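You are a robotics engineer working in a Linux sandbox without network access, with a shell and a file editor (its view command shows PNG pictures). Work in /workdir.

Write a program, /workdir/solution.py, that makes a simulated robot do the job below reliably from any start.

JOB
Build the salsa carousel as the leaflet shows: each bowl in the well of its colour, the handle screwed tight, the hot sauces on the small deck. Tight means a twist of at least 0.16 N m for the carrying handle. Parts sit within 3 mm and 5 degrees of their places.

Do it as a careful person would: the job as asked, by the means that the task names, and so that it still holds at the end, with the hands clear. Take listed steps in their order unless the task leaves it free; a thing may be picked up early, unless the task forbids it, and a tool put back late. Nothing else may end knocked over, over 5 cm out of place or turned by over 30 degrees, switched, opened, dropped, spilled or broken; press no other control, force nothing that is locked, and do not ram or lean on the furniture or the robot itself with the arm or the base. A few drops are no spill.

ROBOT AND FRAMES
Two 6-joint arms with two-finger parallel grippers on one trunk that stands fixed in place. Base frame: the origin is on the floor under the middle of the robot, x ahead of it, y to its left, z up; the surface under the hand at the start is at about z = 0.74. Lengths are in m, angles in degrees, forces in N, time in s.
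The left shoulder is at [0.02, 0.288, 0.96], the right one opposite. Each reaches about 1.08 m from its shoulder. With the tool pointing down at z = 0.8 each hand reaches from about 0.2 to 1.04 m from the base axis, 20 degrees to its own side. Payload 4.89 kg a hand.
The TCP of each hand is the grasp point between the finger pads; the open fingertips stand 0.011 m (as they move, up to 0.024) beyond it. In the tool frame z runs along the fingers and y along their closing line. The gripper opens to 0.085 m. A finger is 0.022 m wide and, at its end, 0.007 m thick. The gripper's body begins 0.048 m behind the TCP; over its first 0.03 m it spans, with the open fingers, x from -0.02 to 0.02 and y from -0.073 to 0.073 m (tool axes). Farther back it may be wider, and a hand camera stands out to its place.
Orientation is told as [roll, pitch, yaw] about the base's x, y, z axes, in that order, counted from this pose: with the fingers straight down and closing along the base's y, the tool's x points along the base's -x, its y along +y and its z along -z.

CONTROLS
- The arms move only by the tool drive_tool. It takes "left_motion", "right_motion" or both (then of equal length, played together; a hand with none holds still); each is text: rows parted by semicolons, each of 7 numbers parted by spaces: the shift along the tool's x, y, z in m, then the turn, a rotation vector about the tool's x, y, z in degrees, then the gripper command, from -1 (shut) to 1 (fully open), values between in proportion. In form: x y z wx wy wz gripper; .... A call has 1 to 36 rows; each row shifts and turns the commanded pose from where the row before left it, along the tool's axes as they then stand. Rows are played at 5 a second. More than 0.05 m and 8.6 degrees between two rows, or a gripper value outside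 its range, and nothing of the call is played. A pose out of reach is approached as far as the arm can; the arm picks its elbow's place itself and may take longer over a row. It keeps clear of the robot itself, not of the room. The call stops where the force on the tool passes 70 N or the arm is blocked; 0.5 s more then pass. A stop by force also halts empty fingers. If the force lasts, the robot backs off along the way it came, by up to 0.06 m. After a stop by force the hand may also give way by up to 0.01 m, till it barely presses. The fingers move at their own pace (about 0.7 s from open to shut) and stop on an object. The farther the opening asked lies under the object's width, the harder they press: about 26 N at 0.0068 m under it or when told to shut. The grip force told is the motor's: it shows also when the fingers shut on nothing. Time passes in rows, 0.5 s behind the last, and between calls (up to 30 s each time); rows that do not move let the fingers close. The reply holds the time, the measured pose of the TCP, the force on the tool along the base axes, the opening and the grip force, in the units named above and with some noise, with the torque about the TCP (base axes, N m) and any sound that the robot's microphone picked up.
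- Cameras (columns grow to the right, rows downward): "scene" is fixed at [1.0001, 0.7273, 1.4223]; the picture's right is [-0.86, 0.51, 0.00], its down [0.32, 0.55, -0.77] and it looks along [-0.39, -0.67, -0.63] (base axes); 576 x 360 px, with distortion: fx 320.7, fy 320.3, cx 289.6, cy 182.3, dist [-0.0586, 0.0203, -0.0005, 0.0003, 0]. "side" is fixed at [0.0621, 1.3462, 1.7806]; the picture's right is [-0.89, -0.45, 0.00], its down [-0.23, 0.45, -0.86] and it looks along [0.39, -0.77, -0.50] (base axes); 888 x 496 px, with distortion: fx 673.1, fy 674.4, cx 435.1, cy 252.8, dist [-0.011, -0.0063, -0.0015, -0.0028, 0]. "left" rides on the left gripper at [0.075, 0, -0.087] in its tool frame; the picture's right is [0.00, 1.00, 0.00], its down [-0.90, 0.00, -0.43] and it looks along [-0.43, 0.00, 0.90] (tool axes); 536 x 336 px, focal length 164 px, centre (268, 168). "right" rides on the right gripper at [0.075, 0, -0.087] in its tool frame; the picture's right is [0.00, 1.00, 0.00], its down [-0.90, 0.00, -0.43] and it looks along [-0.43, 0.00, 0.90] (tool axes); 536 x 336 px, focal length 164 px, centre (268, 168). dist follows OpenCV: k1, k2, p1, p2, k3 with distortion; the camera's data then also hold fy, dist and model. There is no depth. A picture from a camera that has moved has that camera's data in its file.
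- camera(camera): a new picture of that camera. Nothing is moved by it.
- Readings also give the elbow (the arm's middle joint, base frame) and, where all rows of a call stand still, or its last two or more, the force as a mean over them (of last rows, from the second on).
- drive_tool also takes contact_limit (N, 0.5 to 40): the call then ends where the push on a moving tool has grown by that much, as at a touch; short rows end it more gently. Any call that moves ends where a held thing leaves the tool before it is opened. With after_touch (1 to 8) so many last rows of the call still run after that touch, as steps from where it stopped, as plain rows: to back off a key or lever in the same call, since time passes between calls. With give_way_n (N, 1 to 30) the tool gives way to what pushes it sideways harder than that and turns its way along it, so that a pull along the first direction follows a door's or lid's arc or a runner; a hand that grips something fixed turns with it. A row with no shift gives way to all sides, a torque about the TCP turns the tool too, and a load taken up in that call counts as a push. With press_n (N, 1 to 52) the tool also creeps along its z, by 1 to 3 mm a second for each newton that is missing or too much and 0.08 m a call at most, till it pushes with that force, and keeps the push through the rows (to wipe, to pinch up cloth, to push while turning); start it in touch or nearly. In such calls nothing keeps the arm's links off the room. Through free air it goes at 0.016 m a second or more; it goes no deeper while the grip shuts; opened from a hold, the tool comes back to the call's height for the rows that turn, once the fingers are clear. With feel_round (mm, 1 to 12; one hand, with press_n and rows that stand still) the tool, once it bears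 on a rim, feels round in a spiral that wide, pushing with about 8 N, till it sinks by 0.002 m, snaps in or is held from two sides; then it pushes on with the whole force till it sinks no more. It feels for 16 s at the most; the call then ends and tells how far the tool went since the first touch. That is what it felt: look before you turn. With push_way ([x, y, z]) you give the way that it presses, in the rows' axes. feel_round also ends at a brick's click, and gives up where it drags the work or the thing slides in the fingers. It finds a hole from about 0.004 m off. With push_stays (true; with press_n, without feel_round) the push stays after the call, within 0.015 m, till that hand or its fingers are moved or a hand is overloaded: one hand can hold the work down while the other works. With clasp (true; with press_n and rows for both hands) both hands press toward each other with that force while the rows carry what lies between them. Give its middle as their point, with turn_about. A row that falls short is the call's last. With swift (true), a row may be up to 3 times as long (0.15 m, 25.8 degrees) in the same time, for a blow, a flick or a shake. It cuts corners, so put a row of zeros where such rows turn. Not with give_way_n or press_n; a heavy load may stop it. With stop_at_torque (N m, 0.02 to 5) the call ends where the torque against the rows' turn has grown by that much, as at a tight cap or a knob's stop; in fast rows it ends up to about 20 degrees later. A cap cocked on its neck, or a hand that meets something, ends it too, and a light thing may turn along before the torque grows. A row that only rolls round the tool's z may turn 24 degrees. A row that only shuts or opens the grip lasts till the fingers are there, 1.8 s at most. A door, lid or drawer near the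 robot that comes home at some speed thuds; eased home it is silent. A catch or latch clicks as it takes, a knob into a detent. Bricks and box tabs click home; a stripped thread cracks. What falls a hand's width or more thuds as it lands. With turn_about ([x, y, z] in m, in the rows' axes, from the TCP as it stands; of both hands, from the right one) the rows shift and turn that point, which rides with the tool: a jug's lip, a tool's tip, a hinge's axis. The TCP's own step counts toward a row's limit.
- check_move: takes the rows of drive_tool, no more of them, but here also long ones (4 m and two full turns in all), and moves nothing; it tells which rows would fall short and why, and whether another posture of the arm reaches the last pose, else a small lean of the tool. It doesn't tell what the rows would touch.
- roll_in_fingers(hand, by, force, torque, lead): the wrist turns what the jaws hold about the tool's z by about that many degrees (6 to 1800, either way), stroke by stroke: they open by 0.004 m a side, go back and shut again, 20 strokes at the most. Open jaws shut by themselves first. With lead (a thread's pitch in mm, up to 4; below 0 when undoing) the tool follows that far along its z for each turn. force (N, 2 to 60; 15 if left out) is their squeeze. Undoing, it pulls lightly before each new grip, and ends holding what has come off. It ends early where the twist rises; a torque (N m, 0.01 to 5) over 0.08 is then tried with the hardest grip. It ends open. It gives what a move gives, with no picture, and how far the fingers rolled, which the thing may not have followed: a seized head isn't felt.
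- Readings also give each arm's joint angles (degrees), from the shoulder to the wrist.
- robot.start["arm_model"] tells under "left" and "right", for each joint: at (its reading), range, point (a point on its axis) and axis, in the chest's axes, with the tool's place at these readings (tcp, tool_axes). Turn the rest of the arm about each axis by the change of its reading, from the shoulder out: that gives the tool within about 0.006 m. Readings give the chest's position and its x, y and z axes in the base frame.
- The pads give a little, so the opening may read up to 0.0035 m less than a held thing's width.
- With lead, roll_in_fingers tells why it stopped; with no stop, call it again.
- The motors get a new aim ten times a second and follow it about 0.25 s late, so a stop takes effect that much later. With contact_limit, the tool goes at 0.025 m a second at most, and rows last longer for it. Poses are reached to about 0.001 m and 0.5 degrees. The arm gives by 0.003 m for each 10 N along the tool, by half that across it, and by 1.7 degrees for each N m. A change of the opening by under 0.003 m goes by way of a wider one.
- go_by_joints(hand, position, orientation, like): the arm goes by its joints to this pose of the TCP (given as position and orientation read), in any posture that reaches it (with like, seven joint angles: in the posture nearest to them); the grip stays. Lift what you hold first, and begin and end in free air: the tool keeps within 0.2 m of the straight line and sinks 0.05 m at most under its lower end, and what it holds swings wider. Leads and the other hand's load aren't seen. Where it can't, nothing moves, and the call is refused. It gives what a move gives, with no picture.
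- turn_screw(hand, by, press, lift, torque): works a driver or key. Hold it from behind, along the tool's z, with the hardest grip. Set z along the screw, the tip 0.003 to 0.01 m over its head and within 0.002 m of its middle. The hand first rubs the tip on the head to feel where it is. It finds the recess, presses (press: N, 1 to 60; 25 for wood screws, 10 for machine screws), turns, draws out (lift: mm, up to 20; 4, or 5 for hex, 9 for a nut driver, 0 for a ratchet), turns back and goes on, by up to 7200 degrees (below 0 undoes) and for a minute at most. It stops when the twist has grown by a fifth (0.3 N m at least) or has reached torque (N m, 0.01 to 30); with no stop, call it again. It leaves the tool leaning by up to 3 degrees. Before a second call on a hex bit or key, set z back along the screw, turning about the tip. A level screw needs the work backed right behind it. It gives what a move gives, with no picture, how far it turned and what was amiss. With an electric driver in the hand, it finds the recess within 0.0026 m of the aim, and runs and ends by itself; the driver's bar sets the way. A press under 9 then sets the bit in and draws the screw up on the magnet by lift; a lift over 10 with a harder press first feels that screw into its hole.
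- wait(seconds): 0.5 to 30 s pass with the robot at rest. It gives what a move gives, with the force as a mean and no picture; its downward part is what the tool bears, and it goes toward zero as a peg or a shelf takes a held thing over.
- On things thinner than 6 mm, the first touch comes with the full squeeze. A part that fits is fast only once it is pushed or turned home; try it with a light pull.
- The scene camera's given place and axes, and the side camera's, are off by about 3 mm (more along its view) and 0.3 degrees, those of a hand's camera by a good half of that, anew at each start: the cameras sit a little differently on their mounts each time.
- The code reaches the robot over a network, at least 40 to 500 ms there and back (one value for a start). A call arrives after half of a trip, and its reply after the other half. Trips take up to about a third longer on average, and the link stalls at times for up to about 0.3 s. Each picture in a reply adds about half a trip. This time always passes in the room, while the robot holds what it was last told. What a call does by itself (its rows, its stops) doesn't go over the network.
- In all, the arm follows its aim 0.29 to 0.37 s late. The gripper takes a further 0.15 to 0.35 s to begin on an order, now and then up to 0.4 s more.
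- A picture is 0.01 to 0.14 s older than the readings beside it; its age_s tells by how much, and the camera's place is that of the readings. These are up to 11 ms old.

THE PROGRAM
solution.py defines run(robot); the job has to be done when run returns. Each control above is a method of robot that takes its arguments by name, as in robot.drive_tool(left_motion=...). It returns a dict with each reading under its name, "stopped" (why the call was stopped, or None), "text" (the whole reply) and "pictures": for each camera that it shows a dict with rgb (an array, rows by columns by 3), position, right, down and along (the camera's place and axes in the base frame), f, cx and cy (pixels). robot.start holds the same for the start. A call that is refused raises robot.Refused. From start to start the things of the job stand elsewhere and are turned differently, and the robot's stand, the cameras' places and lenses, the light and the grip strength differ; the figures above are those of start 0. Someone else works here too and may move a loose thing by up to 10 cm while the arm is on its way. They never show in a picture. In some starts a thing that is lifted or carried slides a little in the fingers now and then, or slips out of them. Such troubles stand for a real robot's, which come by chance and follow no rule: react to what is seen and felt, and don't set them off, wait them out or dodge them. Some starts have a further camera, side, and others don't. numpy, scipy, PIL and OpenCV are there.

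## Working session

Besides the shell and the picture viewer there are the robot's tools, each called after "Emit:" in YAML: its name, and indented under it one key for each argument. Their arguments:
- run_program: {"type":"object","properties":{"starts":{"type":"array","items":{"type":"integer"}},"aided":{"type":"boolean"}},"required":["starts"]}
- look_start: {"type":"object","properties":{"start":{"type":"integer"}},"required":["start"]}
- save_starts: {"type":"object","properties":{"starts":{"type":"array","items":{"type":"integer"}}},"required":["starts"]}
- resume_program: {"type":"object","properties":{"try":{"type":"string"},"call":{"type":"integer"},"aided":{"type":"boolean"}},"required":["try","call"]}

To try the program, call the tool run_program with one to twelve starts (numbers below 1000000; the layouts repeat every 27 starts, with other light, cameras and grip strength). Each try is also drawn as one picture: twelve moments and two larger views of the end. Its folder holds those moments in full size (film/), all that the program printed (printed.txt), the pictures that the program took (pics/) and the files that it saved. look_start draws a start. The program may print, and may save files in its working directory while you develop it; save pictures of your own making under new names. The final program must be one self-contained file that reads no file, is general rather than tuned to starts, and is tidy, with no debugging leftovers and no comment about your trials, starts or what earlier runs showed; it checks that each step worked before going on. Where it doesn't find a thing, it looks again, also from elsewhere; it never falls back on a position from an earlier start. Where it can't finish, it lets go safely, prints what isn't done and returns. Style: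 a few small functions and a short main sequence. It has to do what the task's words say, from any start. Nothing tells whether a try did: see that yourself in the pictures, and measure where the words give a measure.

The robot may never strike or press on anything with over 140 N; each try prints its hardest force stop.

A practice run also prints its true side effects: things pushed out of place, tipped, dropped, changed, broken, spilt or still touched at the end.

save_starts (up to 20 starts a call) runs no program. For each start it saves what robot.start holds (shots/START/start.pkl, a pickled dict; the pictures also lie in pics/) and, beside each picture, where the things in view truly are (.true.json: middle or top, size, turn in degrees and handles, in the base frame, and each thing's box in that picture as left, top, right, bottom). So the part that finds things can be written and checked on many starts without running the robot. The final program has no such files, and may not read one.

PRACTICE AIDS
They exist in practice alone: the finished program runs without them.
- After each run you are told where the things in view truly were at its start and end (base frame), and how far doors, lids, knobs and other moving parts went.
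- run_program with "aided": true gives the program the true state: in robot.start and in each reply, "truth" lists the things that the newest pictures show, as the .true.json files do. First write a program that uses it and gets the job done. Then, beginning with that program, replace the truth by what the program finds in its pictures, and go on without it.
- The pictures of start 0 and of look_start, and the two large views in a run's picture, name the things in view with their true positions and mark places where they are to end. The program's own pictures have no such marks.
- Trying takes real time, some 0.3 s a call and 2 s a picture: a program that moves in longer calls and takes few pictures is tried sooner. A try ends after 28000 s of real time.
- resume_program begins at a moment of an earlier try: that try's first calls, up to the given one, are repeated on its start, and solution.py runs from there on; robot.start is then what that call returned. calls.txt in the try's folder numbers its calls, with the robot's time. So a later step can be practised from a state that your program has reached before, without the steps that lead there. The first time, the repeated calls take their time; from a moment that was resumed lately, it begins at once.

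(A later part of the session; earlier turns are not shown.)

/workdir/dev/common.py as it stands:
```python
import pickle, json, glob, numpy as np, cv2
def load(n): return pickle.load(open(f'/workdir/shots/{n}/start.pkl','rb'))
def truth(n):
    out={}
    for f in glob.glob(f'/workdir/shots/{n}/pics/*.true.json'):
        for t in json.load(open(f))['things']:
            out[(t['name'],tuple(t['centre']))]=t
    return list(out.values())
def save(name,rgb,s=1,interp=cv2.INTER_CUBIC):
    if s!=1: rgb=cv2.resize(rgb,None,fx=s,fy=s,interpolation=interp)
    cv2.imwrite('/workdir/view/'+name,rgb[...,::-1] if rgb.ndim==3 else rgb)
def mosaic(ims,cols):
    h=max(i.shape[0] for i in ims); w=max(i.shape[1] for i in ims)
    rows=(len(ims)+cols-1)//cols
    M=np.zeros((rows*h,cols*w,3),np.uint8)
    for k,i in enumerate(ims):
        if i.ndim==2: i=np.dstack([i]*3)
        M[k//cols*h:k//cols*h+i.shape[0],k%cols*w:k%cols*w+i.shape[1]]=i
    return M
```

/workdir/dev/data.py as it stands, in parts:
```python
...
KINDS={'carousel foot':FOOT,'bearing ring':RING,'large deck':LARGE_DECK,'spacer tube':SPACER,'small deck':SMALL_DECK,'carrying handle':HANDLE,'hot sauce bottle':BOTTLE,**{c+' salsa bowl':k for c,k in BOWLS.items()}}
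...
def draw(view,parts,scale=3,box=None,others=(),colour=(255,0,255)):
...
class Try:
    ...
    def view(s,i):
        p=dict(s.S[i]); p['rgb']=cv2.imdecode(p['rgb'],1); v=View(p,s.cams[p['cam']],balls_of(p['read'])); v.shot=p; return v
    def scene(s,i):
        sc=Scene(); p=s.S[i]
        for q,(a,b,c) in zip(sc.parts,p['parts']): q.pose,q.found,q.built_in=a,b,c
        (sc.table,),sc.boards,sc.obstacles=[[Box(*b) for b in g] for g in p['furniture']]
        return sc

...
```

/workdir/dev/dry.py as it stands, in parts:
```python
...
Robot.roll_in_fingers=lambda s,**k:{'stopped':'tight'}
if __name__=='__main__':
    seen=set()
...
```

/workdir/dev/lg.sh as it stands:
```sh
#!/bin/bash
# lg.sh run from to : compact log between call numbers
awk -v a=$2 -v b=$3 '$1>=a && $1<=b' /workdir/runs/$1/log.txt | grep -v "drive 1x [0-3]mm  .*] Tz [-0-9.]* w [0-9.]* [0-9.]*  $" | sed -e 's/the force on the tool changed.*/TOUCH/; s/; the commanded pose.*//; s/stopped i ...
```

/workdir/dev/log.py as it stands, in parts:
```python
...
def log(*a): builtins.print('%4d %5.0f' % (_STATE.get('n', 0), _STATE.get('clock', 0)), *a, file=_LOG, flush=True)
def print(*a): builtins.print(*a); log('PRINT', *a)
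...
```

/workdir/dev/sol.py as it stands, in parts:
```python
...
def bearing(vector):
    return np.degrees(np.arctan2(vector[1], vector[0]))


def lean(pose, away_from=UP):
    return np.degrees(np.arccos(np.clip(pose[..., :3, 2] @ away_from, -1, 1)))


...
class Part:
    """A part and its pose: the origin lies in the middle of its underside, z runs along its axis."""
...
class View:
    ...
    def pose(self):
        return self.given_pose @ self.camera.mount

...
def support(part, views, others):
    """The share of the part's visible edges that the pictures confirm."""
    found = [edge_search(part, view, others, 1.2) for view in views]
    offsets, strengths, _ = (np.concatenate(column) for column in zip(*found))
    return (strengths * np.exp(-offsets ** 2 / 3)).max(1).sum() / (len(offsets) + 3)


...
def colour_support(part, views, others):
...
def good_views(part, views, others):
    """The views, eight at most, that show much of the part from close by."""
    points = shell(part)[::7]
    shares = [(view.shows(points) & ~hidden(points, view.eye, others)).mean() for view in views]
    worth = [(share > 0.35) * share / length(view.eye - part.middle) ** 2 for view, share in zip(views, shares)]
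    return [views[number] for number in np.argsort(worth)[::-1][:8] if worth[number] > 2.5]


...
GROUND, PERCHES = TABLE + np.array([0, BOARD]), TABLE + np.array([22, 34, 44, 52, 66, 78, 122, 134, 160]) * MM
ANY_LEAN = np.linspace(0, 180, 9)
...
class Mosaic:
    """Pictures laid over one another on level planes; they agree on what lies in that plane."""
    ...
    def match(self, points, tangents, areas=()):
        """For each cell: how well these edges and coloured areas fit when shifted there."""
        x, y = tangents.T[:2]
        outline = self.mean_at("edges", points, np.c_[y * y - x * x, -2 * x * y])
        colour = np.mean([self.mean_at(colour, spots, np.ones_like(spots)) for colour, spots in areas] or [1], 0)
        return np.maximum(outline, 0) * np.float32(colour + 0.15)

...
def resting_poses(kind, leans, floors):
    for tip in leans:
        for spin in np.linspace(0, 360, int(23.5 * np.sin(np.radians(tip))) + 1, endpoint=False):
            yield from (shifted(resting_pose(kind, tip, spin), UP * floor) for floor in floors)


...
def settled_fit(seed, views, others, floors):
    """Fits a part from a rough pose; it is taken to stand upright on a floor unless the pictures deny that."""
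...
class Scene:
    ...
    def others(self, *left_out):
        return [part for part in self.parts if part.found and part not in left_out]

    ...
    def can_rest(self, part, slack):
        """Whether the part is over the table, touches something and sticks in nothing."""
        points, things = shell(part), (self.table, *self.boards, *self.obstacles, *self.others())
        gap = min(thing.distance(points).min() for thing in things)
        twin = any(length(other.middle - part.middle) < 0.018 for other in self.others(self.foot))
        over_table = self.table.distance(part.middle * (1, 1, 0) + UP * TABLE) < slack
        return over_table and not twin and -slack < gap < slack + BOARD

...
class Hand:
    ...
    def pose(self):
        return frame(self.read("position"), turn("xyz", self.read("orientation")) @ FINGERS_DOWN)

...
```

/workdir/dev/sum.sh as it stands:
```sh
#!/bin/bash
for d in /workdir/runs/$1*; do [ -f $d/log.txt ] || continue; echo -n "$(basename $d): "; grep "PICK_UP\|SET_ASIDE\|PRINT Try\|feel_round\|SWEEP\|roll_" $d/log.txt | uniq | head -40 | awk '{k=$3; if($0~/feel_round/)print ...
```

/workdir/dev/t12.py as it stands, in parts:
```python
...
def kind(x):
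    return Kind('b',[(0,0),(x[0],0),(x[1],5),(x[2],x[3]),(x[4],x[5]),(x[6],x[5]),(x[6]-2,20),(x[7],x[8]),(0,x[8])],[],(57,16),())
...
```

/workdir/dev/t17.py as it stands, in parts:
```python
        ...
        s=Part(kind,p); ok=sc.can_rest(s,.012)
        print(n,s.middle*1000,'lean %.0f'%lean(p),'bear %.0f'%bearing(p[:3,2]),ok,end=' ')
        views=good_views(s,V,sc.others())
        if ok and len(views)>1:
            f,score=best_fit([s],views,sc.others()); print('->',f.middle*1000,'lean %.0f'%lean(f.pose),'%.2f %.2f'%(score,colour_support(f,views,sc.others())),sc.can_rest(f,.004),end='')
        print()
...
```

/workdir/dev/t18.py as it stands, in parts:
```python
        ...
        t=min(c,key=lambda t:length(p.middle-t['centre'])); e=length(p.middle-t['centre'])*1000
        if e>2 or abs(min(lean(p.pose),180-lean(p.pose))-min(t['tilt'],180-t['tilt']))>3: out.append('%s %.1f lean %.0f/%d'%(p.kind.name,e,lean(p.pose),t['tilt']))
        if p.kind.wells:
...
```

```bash
cd /workdir; cat > dev/drops.sh <<'E'
#!/bin/bash
for d in /workdir/runs/$1*; do echo "== $(basename $d)"; awk '/PRINT DROP/{printf "%s %s %s ",$1,$5,$6; w=1; name=$5; if(name=="hot")name="hot sauce"; next} w==1{match($0,/\[[^]]*\]/); printf "%s ",substr($0,RSTART,RLENGTH); w=2; s=0; next} w==2&&/TRUE new/&&index($0,name){sub(/.*place [a-z ]*/,""); printf "-> %s ",$0} w==2&&/search/&&index($0,name){ if($0~/LOST/) printf "L"; else {sub(/.*lean/,"lean"); printf " %s",$0}} w==2&&(/PICK_UP/||/Stopped/){print ""; w=0}' $d/log.txt | sed 's/  */ /g'; done
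E
chmod +x dev/drops.sh; dev/drops.sh 019
```

```text
== 019_start162
175 hot sauce [665.1 109.8 821.9] -> [0.665, 0.107, 0.958] tilt 0 -> [0.665, 0.107, 0.798] tilt 0 
219 large deck [740. -97.9 967.8] -> [0.751, -0.033, 0.841] tilt 57 LL lean 56.8 TRUE err [0.8 0.5 0.1] tilt 57
290 blue bowl [ 625.6 -528.4 807.5] -> [0.571, -0.534, 0.768] tilt 0 lean 0.0 TRUE err [0.5 0.1 0.1] tilt 0
359 yellow bowl [673.2 -99.7 960.8] -> [0.667, -0.048, 0.806] tilt 0 L lean 0.5 TRUE err [ 0.6 0.7 -0.3] tilt 0
485 spacer tube [ 749.5 -106.4 971.1] -> [0.689, -0.157, 0.799] tilt 90 L lean 90.5 TRUE err [ 0.4 0.6 -0.3] tilt 90
== 019_start165
156 red bowl [610.3 99.6 963.6] -> [0.593, -0.634, 0.025] tilt 69 LLLL
187 hot sauce [609.3 -76.9 978.3] -> [0.61, -0.076, 0.788] tilt 0 lean 0.0 TRUE err [-0.7 -0.1 -0. ] tilt 0
506 green bowl [707.1 -94.4 961.9] -> [0.681, -0.144, 0.758] tilt 0 lean 0.0 TRUE err [ 0.2 -0.3 0.1] tilt 0
== 019_start166
95 bearing ring [ 670.5 -218.4 948.9] -> [0.676, -0.282, 0.764] tilt 25 lean 24.6 TRUE err [-0.3 0.4 -0.1] tilt 25
199 large deck [646.3 2.6 966.9] -> [0.628, 0.052, 0.846] tilt 63 LLLLLLLLLLLL
== 019_start168
94 bearing ring [717.2 -36.4 952.1] -> [0.729, -0.065, 0.769] tilt 0 L lean 0.0 TRUE err [ 0.4 0.3 -2. ] tilt 0
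158 large deck [841.5 403.5 966. ] lean 0.0 TRUE err [-0.6 -0.1 -0. ] tilt 0
222 blue bowl [ 688.1 -389.7 803.4] -> [8.95, 9.35, -60.018] tilt 180 LLLLLLLLLLLL
== 019_start170
92 bearing ring [ 785.3 -172.6 951.9] -> [0.814, -0.229, 0.75] tilt 167 lean 12.0 TRUE err [ 0.5 -0.4 -0.2] tilt 167
167 large deck [ 767.7 -131.1 965.6] -> [0.773, -0.131, 0.792] tilt 0 L lean 0.0 TRUE err [-0.3 -0.4 -0. ] tilt 0
298 red bowl [ 656.1 -421.5 924.9] -> [0.621, -0.415, 0.775] tilt 69 LLLLLLLLLLLL
== 019_start171
236 bearing ring [ 677.2 -101.2 950.5] -> [0.711, -0.167, 0.755] tilt 0 lean 0.0 TRUE err [-0.5 0.5 -0. ] tilt 0
411 green bowl [ 635.2 -338.5 965.3] -> [0.693, -0.515, 0.758] tilt 180 lean 174.4 TRUE err [0.4 0.7 0.2] tilt 180
525 red bowl [730.1 11.4 961. ] -> [0.765, -0.082, 0.765] tilt 69 LLL lean 70.8 TRUE err [ 0.6 -0.4 -1.4] tilt 69
667 carrying handle [ 732.4 -475.2 955.5] -> [0.751, -0.498, 0.754] tilt 87 LLLLLLLL lean 87.1 TRUE err [ 0. 0.3 -0.7] tilt 87
967 hot sauce [662.7 293.3 981.5] -> [0.636, 0.41, 0.765] tilt 90 lean 90.6 TRUE err [-0.2 0.1 -0.4] tilt 90
1036 hot sauce [659.1 365.8 827.1] -> [0.596, -0.014, 0.952] tilt 0 -> [0.599, -0.016, 0.913] tilt 0 
== 019_start173
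241 blue bowl [ 601.6 -182.5 911.4] -> [0.54, -0.185, 0.775] tilt 70 LLLLLLLLLLLL
== 019_start174
115 bearing ring [ 747.8 -205.2 950.8] -> [0.738, -0.246, 0.764] tilt 24 lean 24.2 TRUE err [0.8 0.5 0.1] tilt 24
349 spacer tube [ 865.7 -271.5 974. ] -> [0.902, -0.28, 0.761] tilt 90 lean 93.5 TRUE err [ 1.1 -0.1 -0.1] tilt 90
501 hot sauce [710.1 543.6 955.8] -> [0.71, 0.541, 0.755] tilt 90 lean 89.6 TRUE err [ 0.9 0.9 -0. ] tilt 90
== 019_start176
178 hot sauce [645.4 176.2 979.6] -> [0.648, 0.176, 0.788] tilt 0 lean 0.0 TRUE err [-0.7 -0.3 -0. ] tilt 0
242 blue bowl [ 775.2 -429.7 963.1] lean 0.0 TRUE err [-0.1 0.8 0.1] tilt 0
303 yellow bowl [655.9 99.9 830.1] -> [0.614, 0.087, 0.765] tilt 69 LL lean 68.9 TRUE err [-1.4 0.4 -0.3] tilt 69
508 carrying handle [ 655.3 -231.2 864.5] -> [0.657, -0.234, 0.798] tilt 0 lean 0.0 TRUE err [-0.1 0.2 0.2] tilt 0
```

```bash
cd /workdir && dev/lg.sh 019_start168 214 226; echo; dev/lg.sh 019_start174 700 847 "picture\|drive .*0.08[45]\|LOCATE\|INSPECT" | grep -B22 -A3 "did not go"; cd dev; export OMP_NUM_THREADS=1 OPENBLAS_NUM_THREADS=1; grep -A12 "DROP red" ../runs/019_start170/log.txt | grep picture;  grep -A12 "DROP blue" ../runs/019_start173/log.txt | grep picture; grep -A12 "DROP large" ../runs/019_start166/log.txt | grep picture; grep -A12 "DROP carr" ../runs/019_start171/log.txt | grep picture; grep -A12 "DROP spa" ../runs/019_start162/log.txt | grep picture
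```

```text
 214 333 r drive 18x 214mm [ 619.4 -388.3 946.3] [-7.9 0.5 28.6] F [0.1 0.5 0.3] Tz 0.01 w 0.085 0.0 
 215 333 picture 56 right
 215 333 fit blue bowl [ 629.1 -390.5 745.1] lean 16.5 TRUE err [-1.1 0.7 -0.5] tilt 17 moved [0.1 0.5 0. ] sup 0.72 1 views
 216 339 r drive 26x 129mm cl4 [ 619.8 -389. 818.1] [-8.4 0.6 27.5] F [ 0.3 -0.1 0.1] Tz -0.01 w 0.0728 0.2 
 217 339 picture 57 right
 217 339 fit blue bowl [ 629.3 -390.7 745.1] lean 16.5 TRUE err [-0.8 0.1 -0.5] tilt 17 moved [ 0.2 -0.2 0. ] sup 0.73 1 views
 218 340 r drive 2x 1mm [ 620.4 -390. 817.4] [-8.4 0.6 30.6] F [-0.2 0. -0.3] Tz -0.01 w 0.0728 0.0 
 219 342 r drive 8x 35mm cl4 [ 620.6 -388.4 782.6] [-8.4 0.7 31.1] F [-0.7 0.2 0.6] Tz 0.03 w 0.0728 0.0 
 221 346 r drive 5x 20mm [ 620.8 -388.6 802.9] [-8.4 0.6 31.1] F [ 0.5 -0.4 -0.1] Tz 0.03 w 0.0579 22.5 
 222 346 PRINT DROP blue bowl
 223 348 r drive 7x 67mm [ 688.1 -389.7 803.4] [-8.3 0.8 31.1] F [ 0.1 0. -0.6] Tz 0.01 w 0.0665 0.4 
 224 350 PRINT Trying again: the blue bowl slipped out of the fingers.
 224 350 RECOVER

 307   587   picture 74 right
 250   420   picture 59 right
 676  1091   picture 160 right
 494   843   picture 108 right
```

```bash
cd /workdir && awk '$1>=220 && $1<=232' runs/019_start168/log.txt | cut -c1-260; grep -n "did not go" runs/019_start174/log.txt; grep -h "sound\|thud\|crack" runs/019*/log.txt | head -5 | cut -c1-250; sed -n 222,226p runs/019_start168/calls.txt | cut -c1-300
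```

```text
 220   344   r drive 1x 0mm  [ 620.7 -388.4  783. ] [-8.4  0.6 31.1] F [ 0.  -0.3 -1. ] Tz 0.0 w 0.0579 23.2  
 221   346   r drive 5x 20mm  [ 620.8 -388.6  802.9] [-8.4  0.6 31.1] F [ 0.5 -0.4 -0.1] Tz 0.03 w 0.0579 22.5  
 222   346 PRINT DROP blue bowl
 223   348   r drive 7x 67mm  [ 688.1 -389.7  803.4] [-8.3  0.8 31.1] F [ 0.1  0.  -0.6] Tz 0.01 w 0.0665 0.4  
 224   350   r drive 1x 0mm  [ 688.2 -389.6  803.5] [-8.4  0.7 31.1] F [ 0.8 -0.3  1. ] Tz 0.03 w 0.0041 20.2  
 224   350 PRINT Trying again: the blue bowl slipped out of the fingers.
 224   350 RECOVER
 225   351   l drive 1x 0mm  [ 357.8  450.3 1083.2] [0.1 0.1 0. ] F [ 0.2  0.3 -0.3] Tz 0.0 w 0.0854 0.0  
 226   352   l drive 1x 0mm  [ 357.8  450.3 1083.2] [0.1 0.1 0. ] F [ 0.9 -0.3  0.3] Tz -0.01 w 0.0854 0.1  
 227   354   r drive 8x 148mm  [ 689.3 -389.4  950.7] [-8.3  0.8 31.1] F [ 0.7 -0.3 -0.8] Tz -0.04 w 0.0031 19.1  
 228   356   r drive 1x 0mm  [ 689.1 -389.2  950.7] [-8.3  0.7 31.1] F [-0.2 -0.8  0. ] Tz -0.01 w 0.085 0.1  {'heard': 'crash, thud'}
 228   356 LOCATE blue bowl large deck
 228   356 INSPECT right
 230   359   r drive 8x 58mm  [ 647.  -391.9  990.2] [  0.1 -34.8  -0.2] F [-0.2  1.1  0.5] Tz 0.02 w 0.085 0.1  
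 231   359   picture 58 right
 231   359   TRUE new place blue salsa bowl [8.95, 9.35, -60.018] tilt 180
720: 591  1230 PRINT Trying again: the hot sauce did not go into its place.
 360   627   r drive 5x 121mm  [673.2 -99.7 960.8] [  0.2   0.1 -44.5] F [ 0.3 -1.5  0.8] Tz 0.0 w 0.0653 0.0  {'heard': 'thud'}
 486   834   r drive 10x 226mm  [ 749.5 -106.4  971.1] [  0.   30.1 -75.1] F [-0.5 -0.2 -0.7] Tz 0.01 w 0.0316 0.0  {'heard': 'thud'}
 157   240   l drive 11x 166mm  [610.3  99.6 963.6] [  0.3  -0.3 -14.9] F [-0.2 -0.3 -0.8] Tz -0.05 w 0.066 0.0  {'heard': 'thud, thud, thud'}
 188   316   r drive 10x 165mm  [609.3 -76.9 978.3] [ 0.   0.  44.9] F [-0.2  0.6 -0.3] Tz 0.02 w 0.0374 0.0  {'heard': 'thud'}
 507  1019   r drive 13x 320mm  [707.1 -94.4 961.9] [ 0.   0.4 75. ] F [-0.2  1.1  0.3] Tz 0.02 w 0.0648 0.1  {'heard': 'thud'}
222 346.0 s check_move
223 348.1 s drive_tool
224 350.3 s drive_tool
225 351.2 s drive_tool
226 352.1 s drive_tool
```

```bash
cd /workdir/dev && export OMP_NUM_THREADS=1 OPENBLAS_NUM_THREADS=1 && cat > crop.py <<'E'
import sys
from data import *
# crop.py out.png run:first:count:x,y,z:radius ...
ims=[]
for a in sys.argv[2:]:
    r,i0,n,c,rad=a.split(':'); T=Try(r); c=np.array(list(map(float,c.split(','))))
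    for i in range(int(i0),int(i0)+int(n)):
        im=draw(T.view(i),[],3,(c,float(rad))); cv2.putText(im,f'{r[-3:]}:{i}',(5,20),0,.6,(0,255,0),2); ims.append(im)
save(sys.argv[1],mosaic(ims,4))
E
awk '$1>=199 && /picture/' ../runs/019_start166/log.txt | head -1
python crop.py c.png 019_start170:74:4:0.621,-0.415,0.775:.06 019_start173:59:4:0.54,-0.185,0.775:.06 019_start171:160:4:0.751,-0.498,0.754:.08 019_start162:108:4:0.689,-0.157,0.799:.1
```

```text
 210   324   picture 52 right
```

View /workdir/view/c.png

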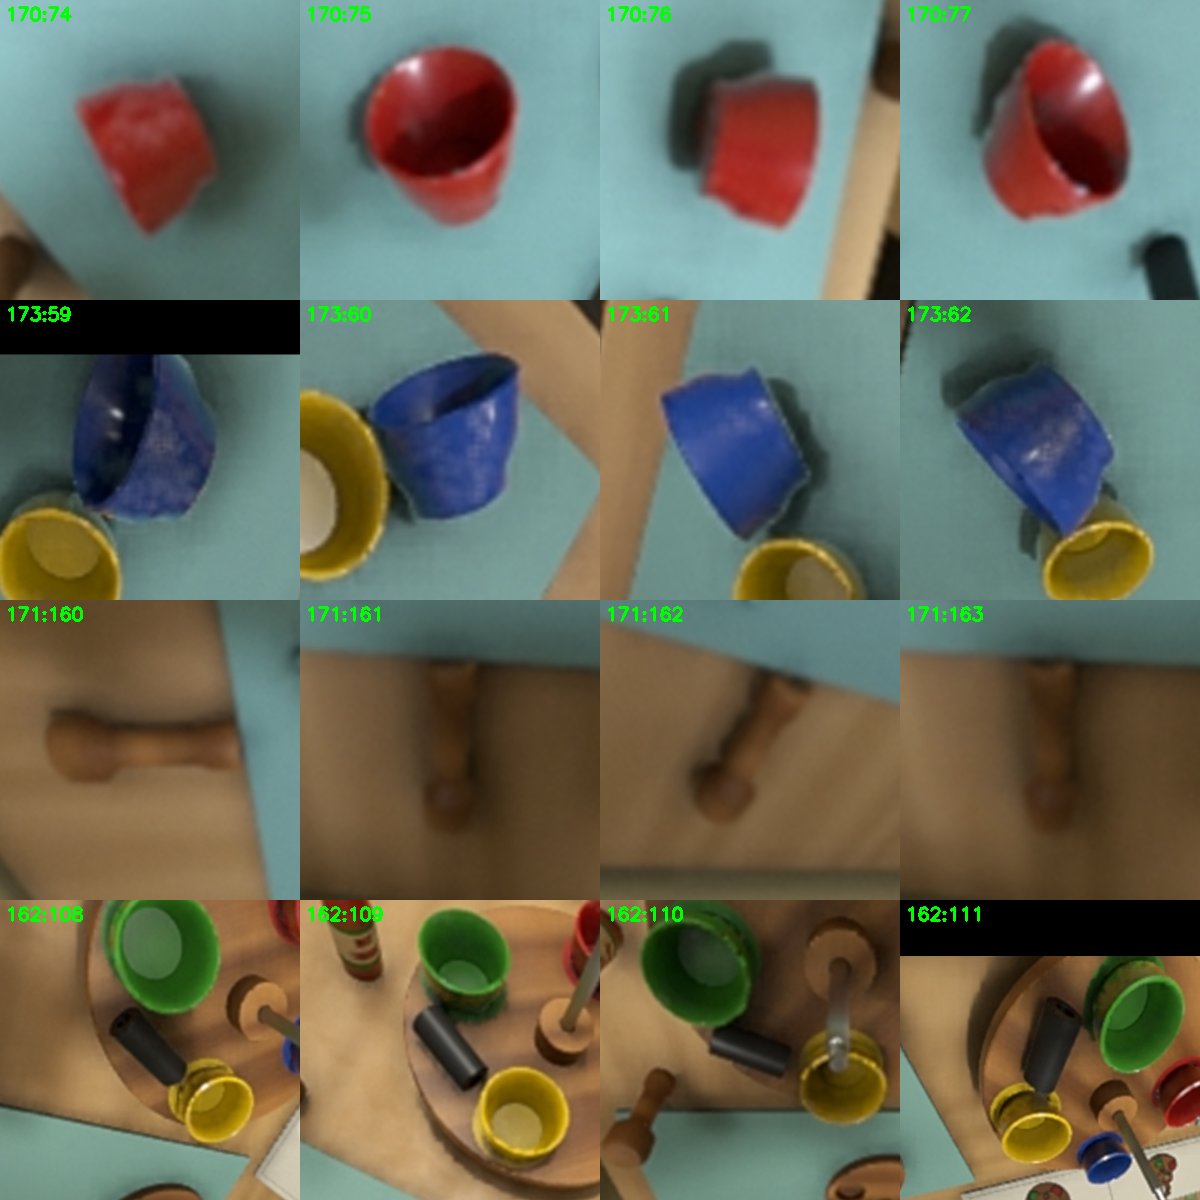

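```bash
cd /workdir/dev && export OMP_NUM_THREADS=1 OPENBLAS_NUM_THREADS=1 && cat > t19.py <<'E'
# t19.py run first count part_index tumbled perches : lists the seeds of a search
import sys,time
from data import *
def go(r,i0,n,pi,tumbled,perch):
    T=Try(r); V=[T.view(i) for i in range(i0,i0+n)]; sc=T.scene(i0+n-1); part=sc.parts[pi]
    print(r,part.kind.name,[(t['centre'],t['tilt'],t['yaw']) for s in T.S[i0:i0+n][:4] for t in s['truth'] if KINDS.get(t['name']) is part.kind])
    m=Mosaic(V); kind=replace(part.kind,wells={}); floors=PERCHES if perch else GROUND
    peaks=m.peaks(list(resting_poses(kind,ANY_LEAN if tumbled else kind.leans,floors)),partial(part_pattern,kind))
    for n,p in enumerate(itertools.islice(peaks,4)):
        s=Part(kind,p); ok=sc.can_rest(s,.012)
        print(' ',n,s.middle*1000,'lean %.0f'%lean(p),'bear %.0f'%bearing(p[:3,2]),ok,end=' ')
        views=good_views(s,V,sc.others()); print(len(views),end=' ')
        if len(views)>1:
            f,score=settled_fit(s,views,sc.others(),floors); print('->',f.middle*1000,'lean %.0f bear %.0f'%(lean(f.pose),bearing(f.pose[:3,2])),'%.2f %.2f'%(score,colour_support(f,views,sc.others())),sc.can_rest(f,.004),end='')
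        print()
if __name__=='__main__':
  for a in sys.argv[1:]:
    r,*k=a.split(':'); go(r,*map(int,k))
E
python t19.py 019_start170:74:4:6:0:0 019_start170:74:4:6:1:0 019_start173:59:4:3:0:0 019_start173:59:4:3:1:0 019_start171:160:4:10:0:0 019_start166:52:4:1:1:0; python crop.py c.png 019_start166:52:4:0.63,0.052,0.846:.16
```

```text
019_start170 red bowl [([0.621, -0.415, 0.775], 69, -89.0), ([0.621, -0.415, 0.775], 69, -89.0), ([0.621, -0.415, 0.775], 69, -89.0), ([0.621, -0.415, 0.775], 69, -89.0)]
  0 [ 619.   -409.    763.95] lean 22 bear -120 True 4 -> [ 614.48 -409.51  759.59] lean 15 bear -102 0.30 0.69 False
  1 [ 859.   -151.    758.15] lean 0 bear 0 False 0 
  2 [ 883.   -127.    768.15] lean 180 bear 0 True 0 
  3 [ 898.   -115.    758.15] lean 180 bear 0 True 0 
019_start170 red bowl [([0.621, -0.415, 0.775], 69, -89.0), ([0.621, -0.415, 0.775], 69, -89.0), ([0.621, -0.415, 0.775], 69, -89.0), ([0.621, -0.415, 0.775], 69, -89.0)]
  0 [ 619.   -409.    764.04] lean 23 bear -120 True 4 -> [ 614.42 -409.43  759.56] lean 15 bear -103 0.30 0.70 False
  1 [ 859.   -151.    758.15] lean 0 bear 0 False 0 
  2 [ 898.   -115.    758.15] lean 180 bear 0 True 0 
  3 [ 736.   -202.    768.15] lean 0 bear 0 True 0 
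019_start173 blue bowl [([0.54, -0.185, 0.775], 70, 24.0), ([0.54, -0.185, 0.775], 70, 24.0), ([0.54, -0.185, 0.775], 70, 24.0), ([0.54, -0.185, 0.775], 70, 24.0)]
  0 [ 538.   -187.    768.15] lean 0 bear 0 True 4 -> [ 537.12 -188.88  768.15] lean 0 bear 11 0.27 0.79 True
  1 [562.   101.   768.15] lean 0 bear 0 True 0 
  2 [547.   143.   768.15] lean 180 bear 0 True 0 
  3 [ 586.   -226.    768.15] lean 0 bear 0 False 4 -> [ 584.92 -227.64  768.15] lean 0 bear 92 0.71 0.00 False
019_start173 blue bowl [([0.54, -0.185, 0.775], 70, 24.0), ([0.54, -0.185, 0.775], 70, 24.0), ([0.54, -0.185, 0.775], 70, 24.0), ([0.54, -0.185, 0.775], 70, 24.0)]
  0 [ 538.   -187.    768.15] lean 0 bear 0 True 4 -> [ 537.12 -188.88  768.15] lean 0 bear 11 0.27 0.79 True
  1 [562.   101.   768.15] lean 0 bear 0 True 0 
  2 [ 586.   -226.    768.15] lean 0 bear 0 False 4 -> [ 584.92 -227.64  768.15] lean 0 bear 92 0.71 0.00 False
  3 [646.   -31.   774.04] lean 23 bear -120 False 0 
019_start171 carrying handle [([0.751, -0.498, 0.754], 87, 3.0), ([0.751, -0.498, 0.754], 87, 3.0), ([0.751, -0.498, 0.754], 87, 3.0), ([0.751, -0.498, 0.754], 87, 3.0)]
  0 [ 745.   -490.    764.33] lean 87 bear 90 True 4 -> [ 751.02 -497.86  753.24] lean 87 bear -90 0.43 0.56 True
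  1 [ 889.   -421.    798.15] lean 0 bear 0 True 4 -> [ 893.12 -417.59  798.15] lean 0 bear -108 0.06 0.57 True
  2 [ 502.   -340.    754.33] lean 87 bear 90 True 2 -> [ 505.83 -351.5   758.87] lean 93 bear 88 0.32 0.73 True
  3 [ 778.   -496.    754.33] lean 87 bear 90 True 4 -> [ 778.79 -497.05  759.11] lean 67 bear -94 0.23 0.57 False
019_start166 large deck [([0.628, 0.052, 0.846], 63, -112.0), ([0.628, 0.052, 0.846], 63, -112.0), ([0.628, 0.052, 0.846], 63, -112.0), ([0.628, 0.052, 0.846], 63, -112.0)]
  0 [754.    53.   849.63] lean 112 bear 180 True 4 -> [758.16  39.69 852.83] lean 114 bear 179 0.23 0.24 True
  1 [757.    20.   849.63] lean 112 bear 180 True 4 -> [761.11  10.23 845.98] lean 114 bear -179 0.27 0.20 True
  2 [688.    11.   778.21] lean 157 bear -40 True 4 -> [684.03   9.1  779.15] lean 158 bear -42 0.28 0.25 False
  3 [631.    59.   858.52] lean 68 bear 115 True 4 -> [626.11  51.58 852.01] lean 66 bear 119 0.41 0.26 True
```

View /workdir/view/c.png

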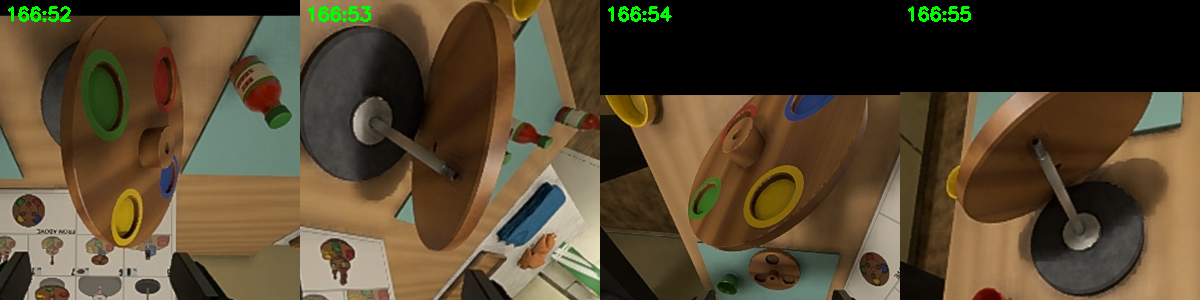

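```bash
cd /workdir && dev/sum.sh 019; W=150 dev/lg.sh 019_start174 520 600 "picture\|drive .*w 0.08[45]\|LOCATE\|INSPECT\|fit small" 
```

```text
019_start162:  SW 81:bea aside 117:sma aside 150:hot~~~ 207:lar !221 239:lar~ 279:blu !292 308:blu 344:yel !361 377:yel 408:gre 440:red 472:spa !487 503:spa aside 503:spa aside 507:hot 539:spa aside 539:spa aside 543:car 579:spa aside 579:spa aside 583:car 618:spa aside
019_start165:  SW 84:bea !93 109:bea aside 143:red !158 aside 174:hot !189 aside 207:hot 244:lar~~ 305:lar~ 366:blu 427:yel 493:gre !508 538:gre SW SW
019_start166:  SW 84:bea !97 113:bea aside 148:hot 186:lar !201 SW SW
019_start168:  SW 84:bea !96 112:bea 147:lar !160 176:lar 210:blu !224 SW SW
019_start170:  SW 81:bea !94 110:bea 145:lar !169 187:blu 218:yel 252:gre 286:red !300 SW SW
019_start171:  SW SW SW 224:bea !238 254:bea 289:lar~ 328:blu 363:yel 396:gre !413 429:gre aside 429:gre 475:gre 512:red !527 545:red 581:spa~ 619:sma 654:car aside 654:car !669 SW SW 825:car aside 825:car 871:car@@@ 921:hot 953:hot !969 985:hot 1024:hot
019_start173:  SW 81:bea aside 117:yel aside 151:red 189:lar~ 228:blu !243 SW SW
019_start174:  SW 84:bea !89 105:bea !117 133:bea 166:lar~ 205:blu 240:yel 275:gre 306:red 339:spa !351 367:spa 399:sma~ 435:car@@@ 490:hot aside 490:hot !503 519:hot aside 519:hot !591 aside 698:hot 731:hot 764:hot
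019_start176:  SW 81:bea !86 102:bea !114 130:bea aside 165:hot !180 196:lar 231:blu !244 257:blu 291:yel !305 321:yel 355:gre 389:red 425:spa 463:sma 496:car !510 526:car@@@ 577:hot 614:hot 651:hot
 522 1103 fit hot sauce [717.7 494.1 754.7] lean 89.6 TRUE err [ 1. 0.6 -0. ] tilt 90 moved [-0.1 -0.3 -0. ] sup 0.69 1 views
 523 1110 l drive 29x 144mm cl4 [711.3 540.2 804.9] [ 0.2 14.8 98.3] F [0.4 0.5 0.1] Tz 0.0 w 0.046 0.1 
 524 1110 fit hot sauce [717.2 494.2 754.7] lean 89.6 TRUE err [ 0.3 0.7 -0. ] tilt 90 moved [-0.5 0.1 -0. ] sup 0.71 1 views
 526 1114 l drive 8x 35mm cl4 [710.8 541. 768.7] [-0.1 14.1 98.2] F [ 0.3 0. -1.2] Tz 0.0 w 0.046 0.0 
 528 1117 l drive 5x 20mm [710.7 541.2 788.6] [-0.1 14.1 98.2] F [-0.2 -0.8 -0.8] Tz -0.02 w 0.0287 32.6 
 529 1120 l drive 9x 165mm [709.8 541.2 954.7] [-0.1 14.1 98.2] F [-0.3 -0.3 -0.9] Tz -0.02 w 0.0287 33.2 
 529 1120 SET_DOWN left
 531 1124 l drive 14x 71mm [714.9 485.3 998.3] [ 0.3 -75.3 119.4] F [ 0.5 0.3 -0.6] Tz -0.01 w 0.0287 32.7 
 534 1129 TRUE new place hot sauce bottle [0.707, 0.497, 0.998] tilt 1
 538 1131 fit hot sauce [707.8 497.7 950.4] lean 0.9 TRUE err [0.2 0.2 0.4] tilt 1 moved [ 0.7 1.4 -0.2] sup 0.64 3 views
 538 1131 INSERT left
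 541 1142 l drive 36x 178mm cl4 [713.9 486.8 818.4] [ 3.9 -75.2 116. ] F [-0.4 0.8 -2.2] Tz 0.0 w 0.0287 32.7 
 542 1143 l drive 3x 14mm cl4 [714.7 485.2 816.2] [ 3.8 -74.8 115.9] F [ 0. 0.1 -1. ] Tz 0.05 w 0.0287 31.9 3: TOUCH
 543 1146 l drive 10x 181mm [714.2 484.2 996.4] [ 3.3 -75. 116.7] F [ 0. -0.6 -0.1] Tz 0.04 w 0.0287 33.0 
 554 1159 fit hot sauce [706.7 497. 950.8] lean 0.1 TRUE err [-0.3 -0. 0.8] tilt 1 moved [ 0. -0.3 0.1] sup 0.65 3 views
 554 1159 INSERT left
 557 1170 l drive 36x 179mm cl4 [714.1 485.8 818.5] [ 3.4 -75. 116.6] F [-0.4 0.2 -0.7] Tz 0.0 w 0.0287 33.1 
 558 1171 l drive 3x 14mm cl4 [713.8 485.5 816.2] [ 3.3 -74.9 116.7] F [ 0.1 -0.5 -0.2] Tz 0.01 w 0.0287 32.3 3: TOUCH
 559 1174 l drive 10x 181mm [714. 485.3 998. ] [ 3.4 -75. 116.7] F [ 0. -0.2 -0.3] Tz -0.01 w 0.0287 32.7 
 570 1187 fit hot sauce [706.8 497.1 949. ] lean 0.4 TRUE err [0. 0.3 1. ] tilt 2 moved [0.1 0.2 0.1] sup 0.65 3 views
 570 1187 fit hot sauce [616. 368.1 750. ] lean 0.0 TRUE err [ 1. 0.1 -0. ] tilt 0 moved [ 3.2 -1.2 -0. ] sup 0.66 2 views
 570 1187 INSERT left
 573 1198 l drive 36x 178mm cl4 [714.7 486.2 817.9] [ 3.2 -75.4 116.9] F [ 0.2 0.7 -0.8] Tz -0.01 w 0.0287 32.7 
 574 1199 l drive 3x 14mm cl4 [713.4 486.3 817.2] [ 3.4 -75.1 116.7] F [0.7 0.1 0.5] Tz 0.03 w 0.0287 33.2 2: TOUCH
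 575 1202 l drive 10x 180mm [714.1 484.8 997.1] [ 3.3 -75.2 116.7] F [-0.6 -0.6 0.9] Tz 0.01 w 0.0287 32.7 
 586 1215 fit hot sauce [706.5 497.8 949.9] lean 0.3 TRUE err [-0.5 0.6 -0.1] tilt 1 moved [-0.4 0.3 -0.5] sup 0.64 3 views
 586 1215 INSERT left
 589 1226 l drive 36x 178mm cl4 [713.5 485.4 818.5] [ 5.1 -75.2 115. ] F [-0.3 0.5 -1.2] Tz 0.0 w 0.0287 33.4 
 590 1227 l drive 3x 14mm cl4 [713.8 485. 816.3] [ 3.6 -75. 116.4] F [-1.6 1.2 2.1] Tz -0.06 w 0.0287 33.1 3: TOUCH
 591 1230 l drive 10x 181mm [713.6 484.9 997.4] [ 3.2 -74.9 116.8] F [ 0. 0.1 -1.9] Tz 0.0 w 0.0287 32.6 
 591 1230 PRINT Trying again: the hot sauce did not go into its place.
 591 1230 RECOVER
 592 1231 SET_ASIDE hot sauce
 592 1231 SET_DOWN left
 596 1238 l drive 3x 60mm [712.9 424.9 996.4] [ 3.2 -75. 116.8] F [ 0.1 0.7 -0.1] Tz 0.0 w 0.0287 32.9 
 599 1242 TRUE new place hot sauce bottle [0.618, 0.367, 0.798] tilt 0
 599 1242 TRUE new place hot sauce bottle [0.706, 0.437, 0.997] tilt 1
 599 1242 TRUE new place deck board [0.768, 0.335, 0.745] tilt 0
```

```bash
cd /workdir && W=150 dev/lg.sh 019_start165 262 306 "picture\|drive .*w 0.08[45]\|LOCATE\|INSPECT\|fit small"; grep "search" runs/019_start171/log.txt | grep "LOST\|handle" | head -12 | cut -c1-120; cd dev; export OMP_NUM_THREADS=1 OPENBLAS_NUM_THREADS=1; cat > t20.py <<'E'
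# scores of the true fits in the first survey
import sys,time
from data import *
rows=[]
for r in sorted(glob.glob('/workdir/runs/01[6789]*')):
    name=r.split('/')[-1]; T=Try(name)
    n=next(i for i,s in enumerate(T.S) if s['parts'] and s['parts'][0][1]); k=next(i for i,s in enumerate(T.S) if s['parts'] and all(p[1] for p in s['parts']))
    V=[T.view(i) for i in range(n)]; sc=T.scene(k); row=[]
    for j,p in enumerate(sc.parts):
        o=sc.parts[:j]; q=Part(replace(p.kind,wells={}),p.pose); v=good_views(q,V,o); row.append((support(q,v,o),colour_support(q,v,o)))
    rows.append(row)
rows=np.array(rows)
for j,p in enumerate(sc.parts): print('%-16s'%p.kind.name,np.sort(rows[:,j,0])[:4],np.median(rows[:,j,0]).round(2),' colour',np.sort(rows[:,j,1])[:3])
E
python t20.py
```

```text
 265 454 fit large deck [667.1 6. 920.5] lean 1.3 TRUE err [ 0.3 0.4 -1.5] tilt 1 moved [ 0.6 1.1 -3.7] sup 0.68 3 views
 265 454 fit foot [667.8 5.9 740. ] lean 0.0 TRUE err [-0.2 -0.1 0.5] tilt 0 moved [ 2.1 1. -0. ] sup 0.55 2 views
 265 454 INSERT left
 267 456 l drive 3x 1mm [668.9 8.3 967.5] [ 0.1 28.7 67.3] F [-0.7 0.7 -2.5] Tz 0.01 w 0.037 34.6 
 268 457 l drive 2x 9mm cl4 [668.9 9.2 957.8] [-0.4 29.1 67.6] F [-0.1 0.9 -3.2] Tz -0.02 w 0.037 35.0 
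 269 458 l drive 3x 10mm cl4 [668.7 8.7 947.6] [-0.3 29.1 67.1] F [-0.4 -0.4 -3.9] Tz -0.01 w 0.037 34.2 
 270 460 l drive 7x 30mm cl7 [669. 8.8 937.9] [-0.2 28.5 67.1] F [-0.5 0.2 -3. ] Tz 0.0 w 0.037 34.8 5: TOUCH
 271 461 l drive 7x 30mm cl7 [669. 8.5 938.1] [-0.3 28.4 67.1] F [-1.9 0.3 -2.4] Tz 0.01 w 0.037 35.1 3: TOUCH
 272 474 l drive 2x 0mm {'press_n': 8, 'feel_round': 3, 'push_way': [-0.47562420907027536, 0.004605808111889431, 0.8796365148616285]} [669.2 8.8 867.7
 273 475 l drive 7x 30mm cl7 [668.8 8.8 851.2] [-0.2 28.4 67.1] F [-3.6 4.3 -3.2] Tz -0.02 w 0.037 34.6 6: TOUCH
 274 477 l drive 7x 30mm cl7 [668.8 8.8 841.8] [-0.1 28.5 67.1] F [-1. 4.8 -5.5] Tz 0.04 w 0.037 34.6 4: TOUCH
 275 478 l drive 5x 23mm cl4 [668.8 8.8 841.6] [-0.3 28.5 67.1] F [ 0.1 1.2 -4.8] Tz 0.01 w 0.037 35.3 2: TOUCH
 276 499 l drive 2x 0mm {'press_n': 8, 'feel_round': 3, 'push_way': [-0.47715876025960857, 0.00460145461633063, 0.878805066054428]} [665.7 11.3 819.4]
 277 500 l drive 1x 1mm cl4 [665.8 11.3 819.4] [-0.2 29.4 67.3] F [ 0.9 -0.6 -1.6] Tz 0.01 w 0.037 34.8 1: TOUCH
 279 503 l drive 5x 45mm [666.1 11.8 863.4] [-0.2 29.4 67.3] F [ 0.5 -0.6 -0.7] Tz -0.01 w 0.0538 0.1 
 280 505 l drive 5x 84mm [666.2 11.3 948.7] [-0.2 29.4 67.3] F [-0.2 -0.4 0.7] Tz -0.03 w 0.0538 0.1 
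 280 505 CHECK_SEAT left large deck
 281 505 TRUE new place large deck [0.664, 0.008, 0.792] tilt 0
 282 505 fit large deck [663.9 7.8 774. ] lean 0.0 TRUE err [-0.1 -0.2 -0. ] tilt 0 moved [-3.9 1.9 -0. ] sup 0.70 2 views
 282 505 fit large deck [663.8 7.9 773.3] lean 0.8 TRUE err [ 0. 0.1 -0.7] tilt 0 moved [-4. 2. -0.6] sup 0.71 2 views
 293 517 fit large deck [663.8 7.8 773.9] lean 0.0 TRUE err [-0.2 -0.2 -0.1] tilt 0 moved [-4. 1.8 -0.1] sup 0.70 5 views
 293 517 fit large deck [663.9 7.8 773.1] lean 0.5 TRUE err [ 0.1 -0.2 -0.9] tilt 0 moved [-3.9 1.8 -0.9] sup 0.72 5 views
 305 530 search red bowl LOST
 305 530 search red bowl LOST
 305 530 search red bowl LOST
 305 530 search red bowl LOST
 305 530 PICK_UP large deck
 305 530 APPROACH large deck
  84    97   search carrying handle LOST
 154   211   search carrying handle LOST
 154   211   search carrying handle LOST
 154   211   search carrying handle LOST
 154   211   search carrying handle LOST
 224   327   search carrying handle [ 750.1 -457.4  750.3] lean 86.4 TRUE err [-0.   0.9 -0.7] tilt 86
 545   842   search red bowl        LOST
 545   842   search red bowl        LOST
 545   842   search red bowl        LOST
 685  1103   search carrying handle LOST
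 685  1103   search carrying handle LOST
 685  1103   search carrying handle LOST
foot             [0.45 0.59 0.7  0.7 ] 0.75  colour [0.78 0.84 0.91]
large deck       [0.65 0.66 0.67 0.68] 0.76  colour [0.46 0.52 0.53]
small deck       [0.68 0.69 0.71 0.71] 0.74  colour [0.33 0.37 0.38]
blue bowl        [0.52 0.55 0.56 0.57] 0.62  colour [0.68 0.69 0.7 ]
yellow bowl      [0.58 0.59 0.62 0.63] 0.69  colour [0.35 0.42 0.44]
green bowl       [0.48 0.49 0.49 0.52] 0.59  colour [0.41 0.49 0.52]
red bowl         [0.5  0.52 0.55 0.56] 0.62  colour [0.47 0.51 0.52]
hot sauce        [0.65 0.65 0.65 0.65] 0.7  colour [0.48 0.48 0.51]
hot sauce        [0.6  0.62 0.63 0.64] 0.69  colour [0.39 0.43 0.44]
hot sauce        [0.57 0.58 0.61 0.62] 0.67  colour [0.17 0.26 0.27]
carrying handle  [0.41 0.51 0.53 0.57] 0.7  colour [0.44 0.45 0.47]
spacer tube      [0.54 0.58 0.67 0.68] 0.78  colour [0.49 0.51 0.53]
bearing ring     [0.78 0.81 0.81 0.81] 0.85  colour [0.68 0.7  0.71]
```

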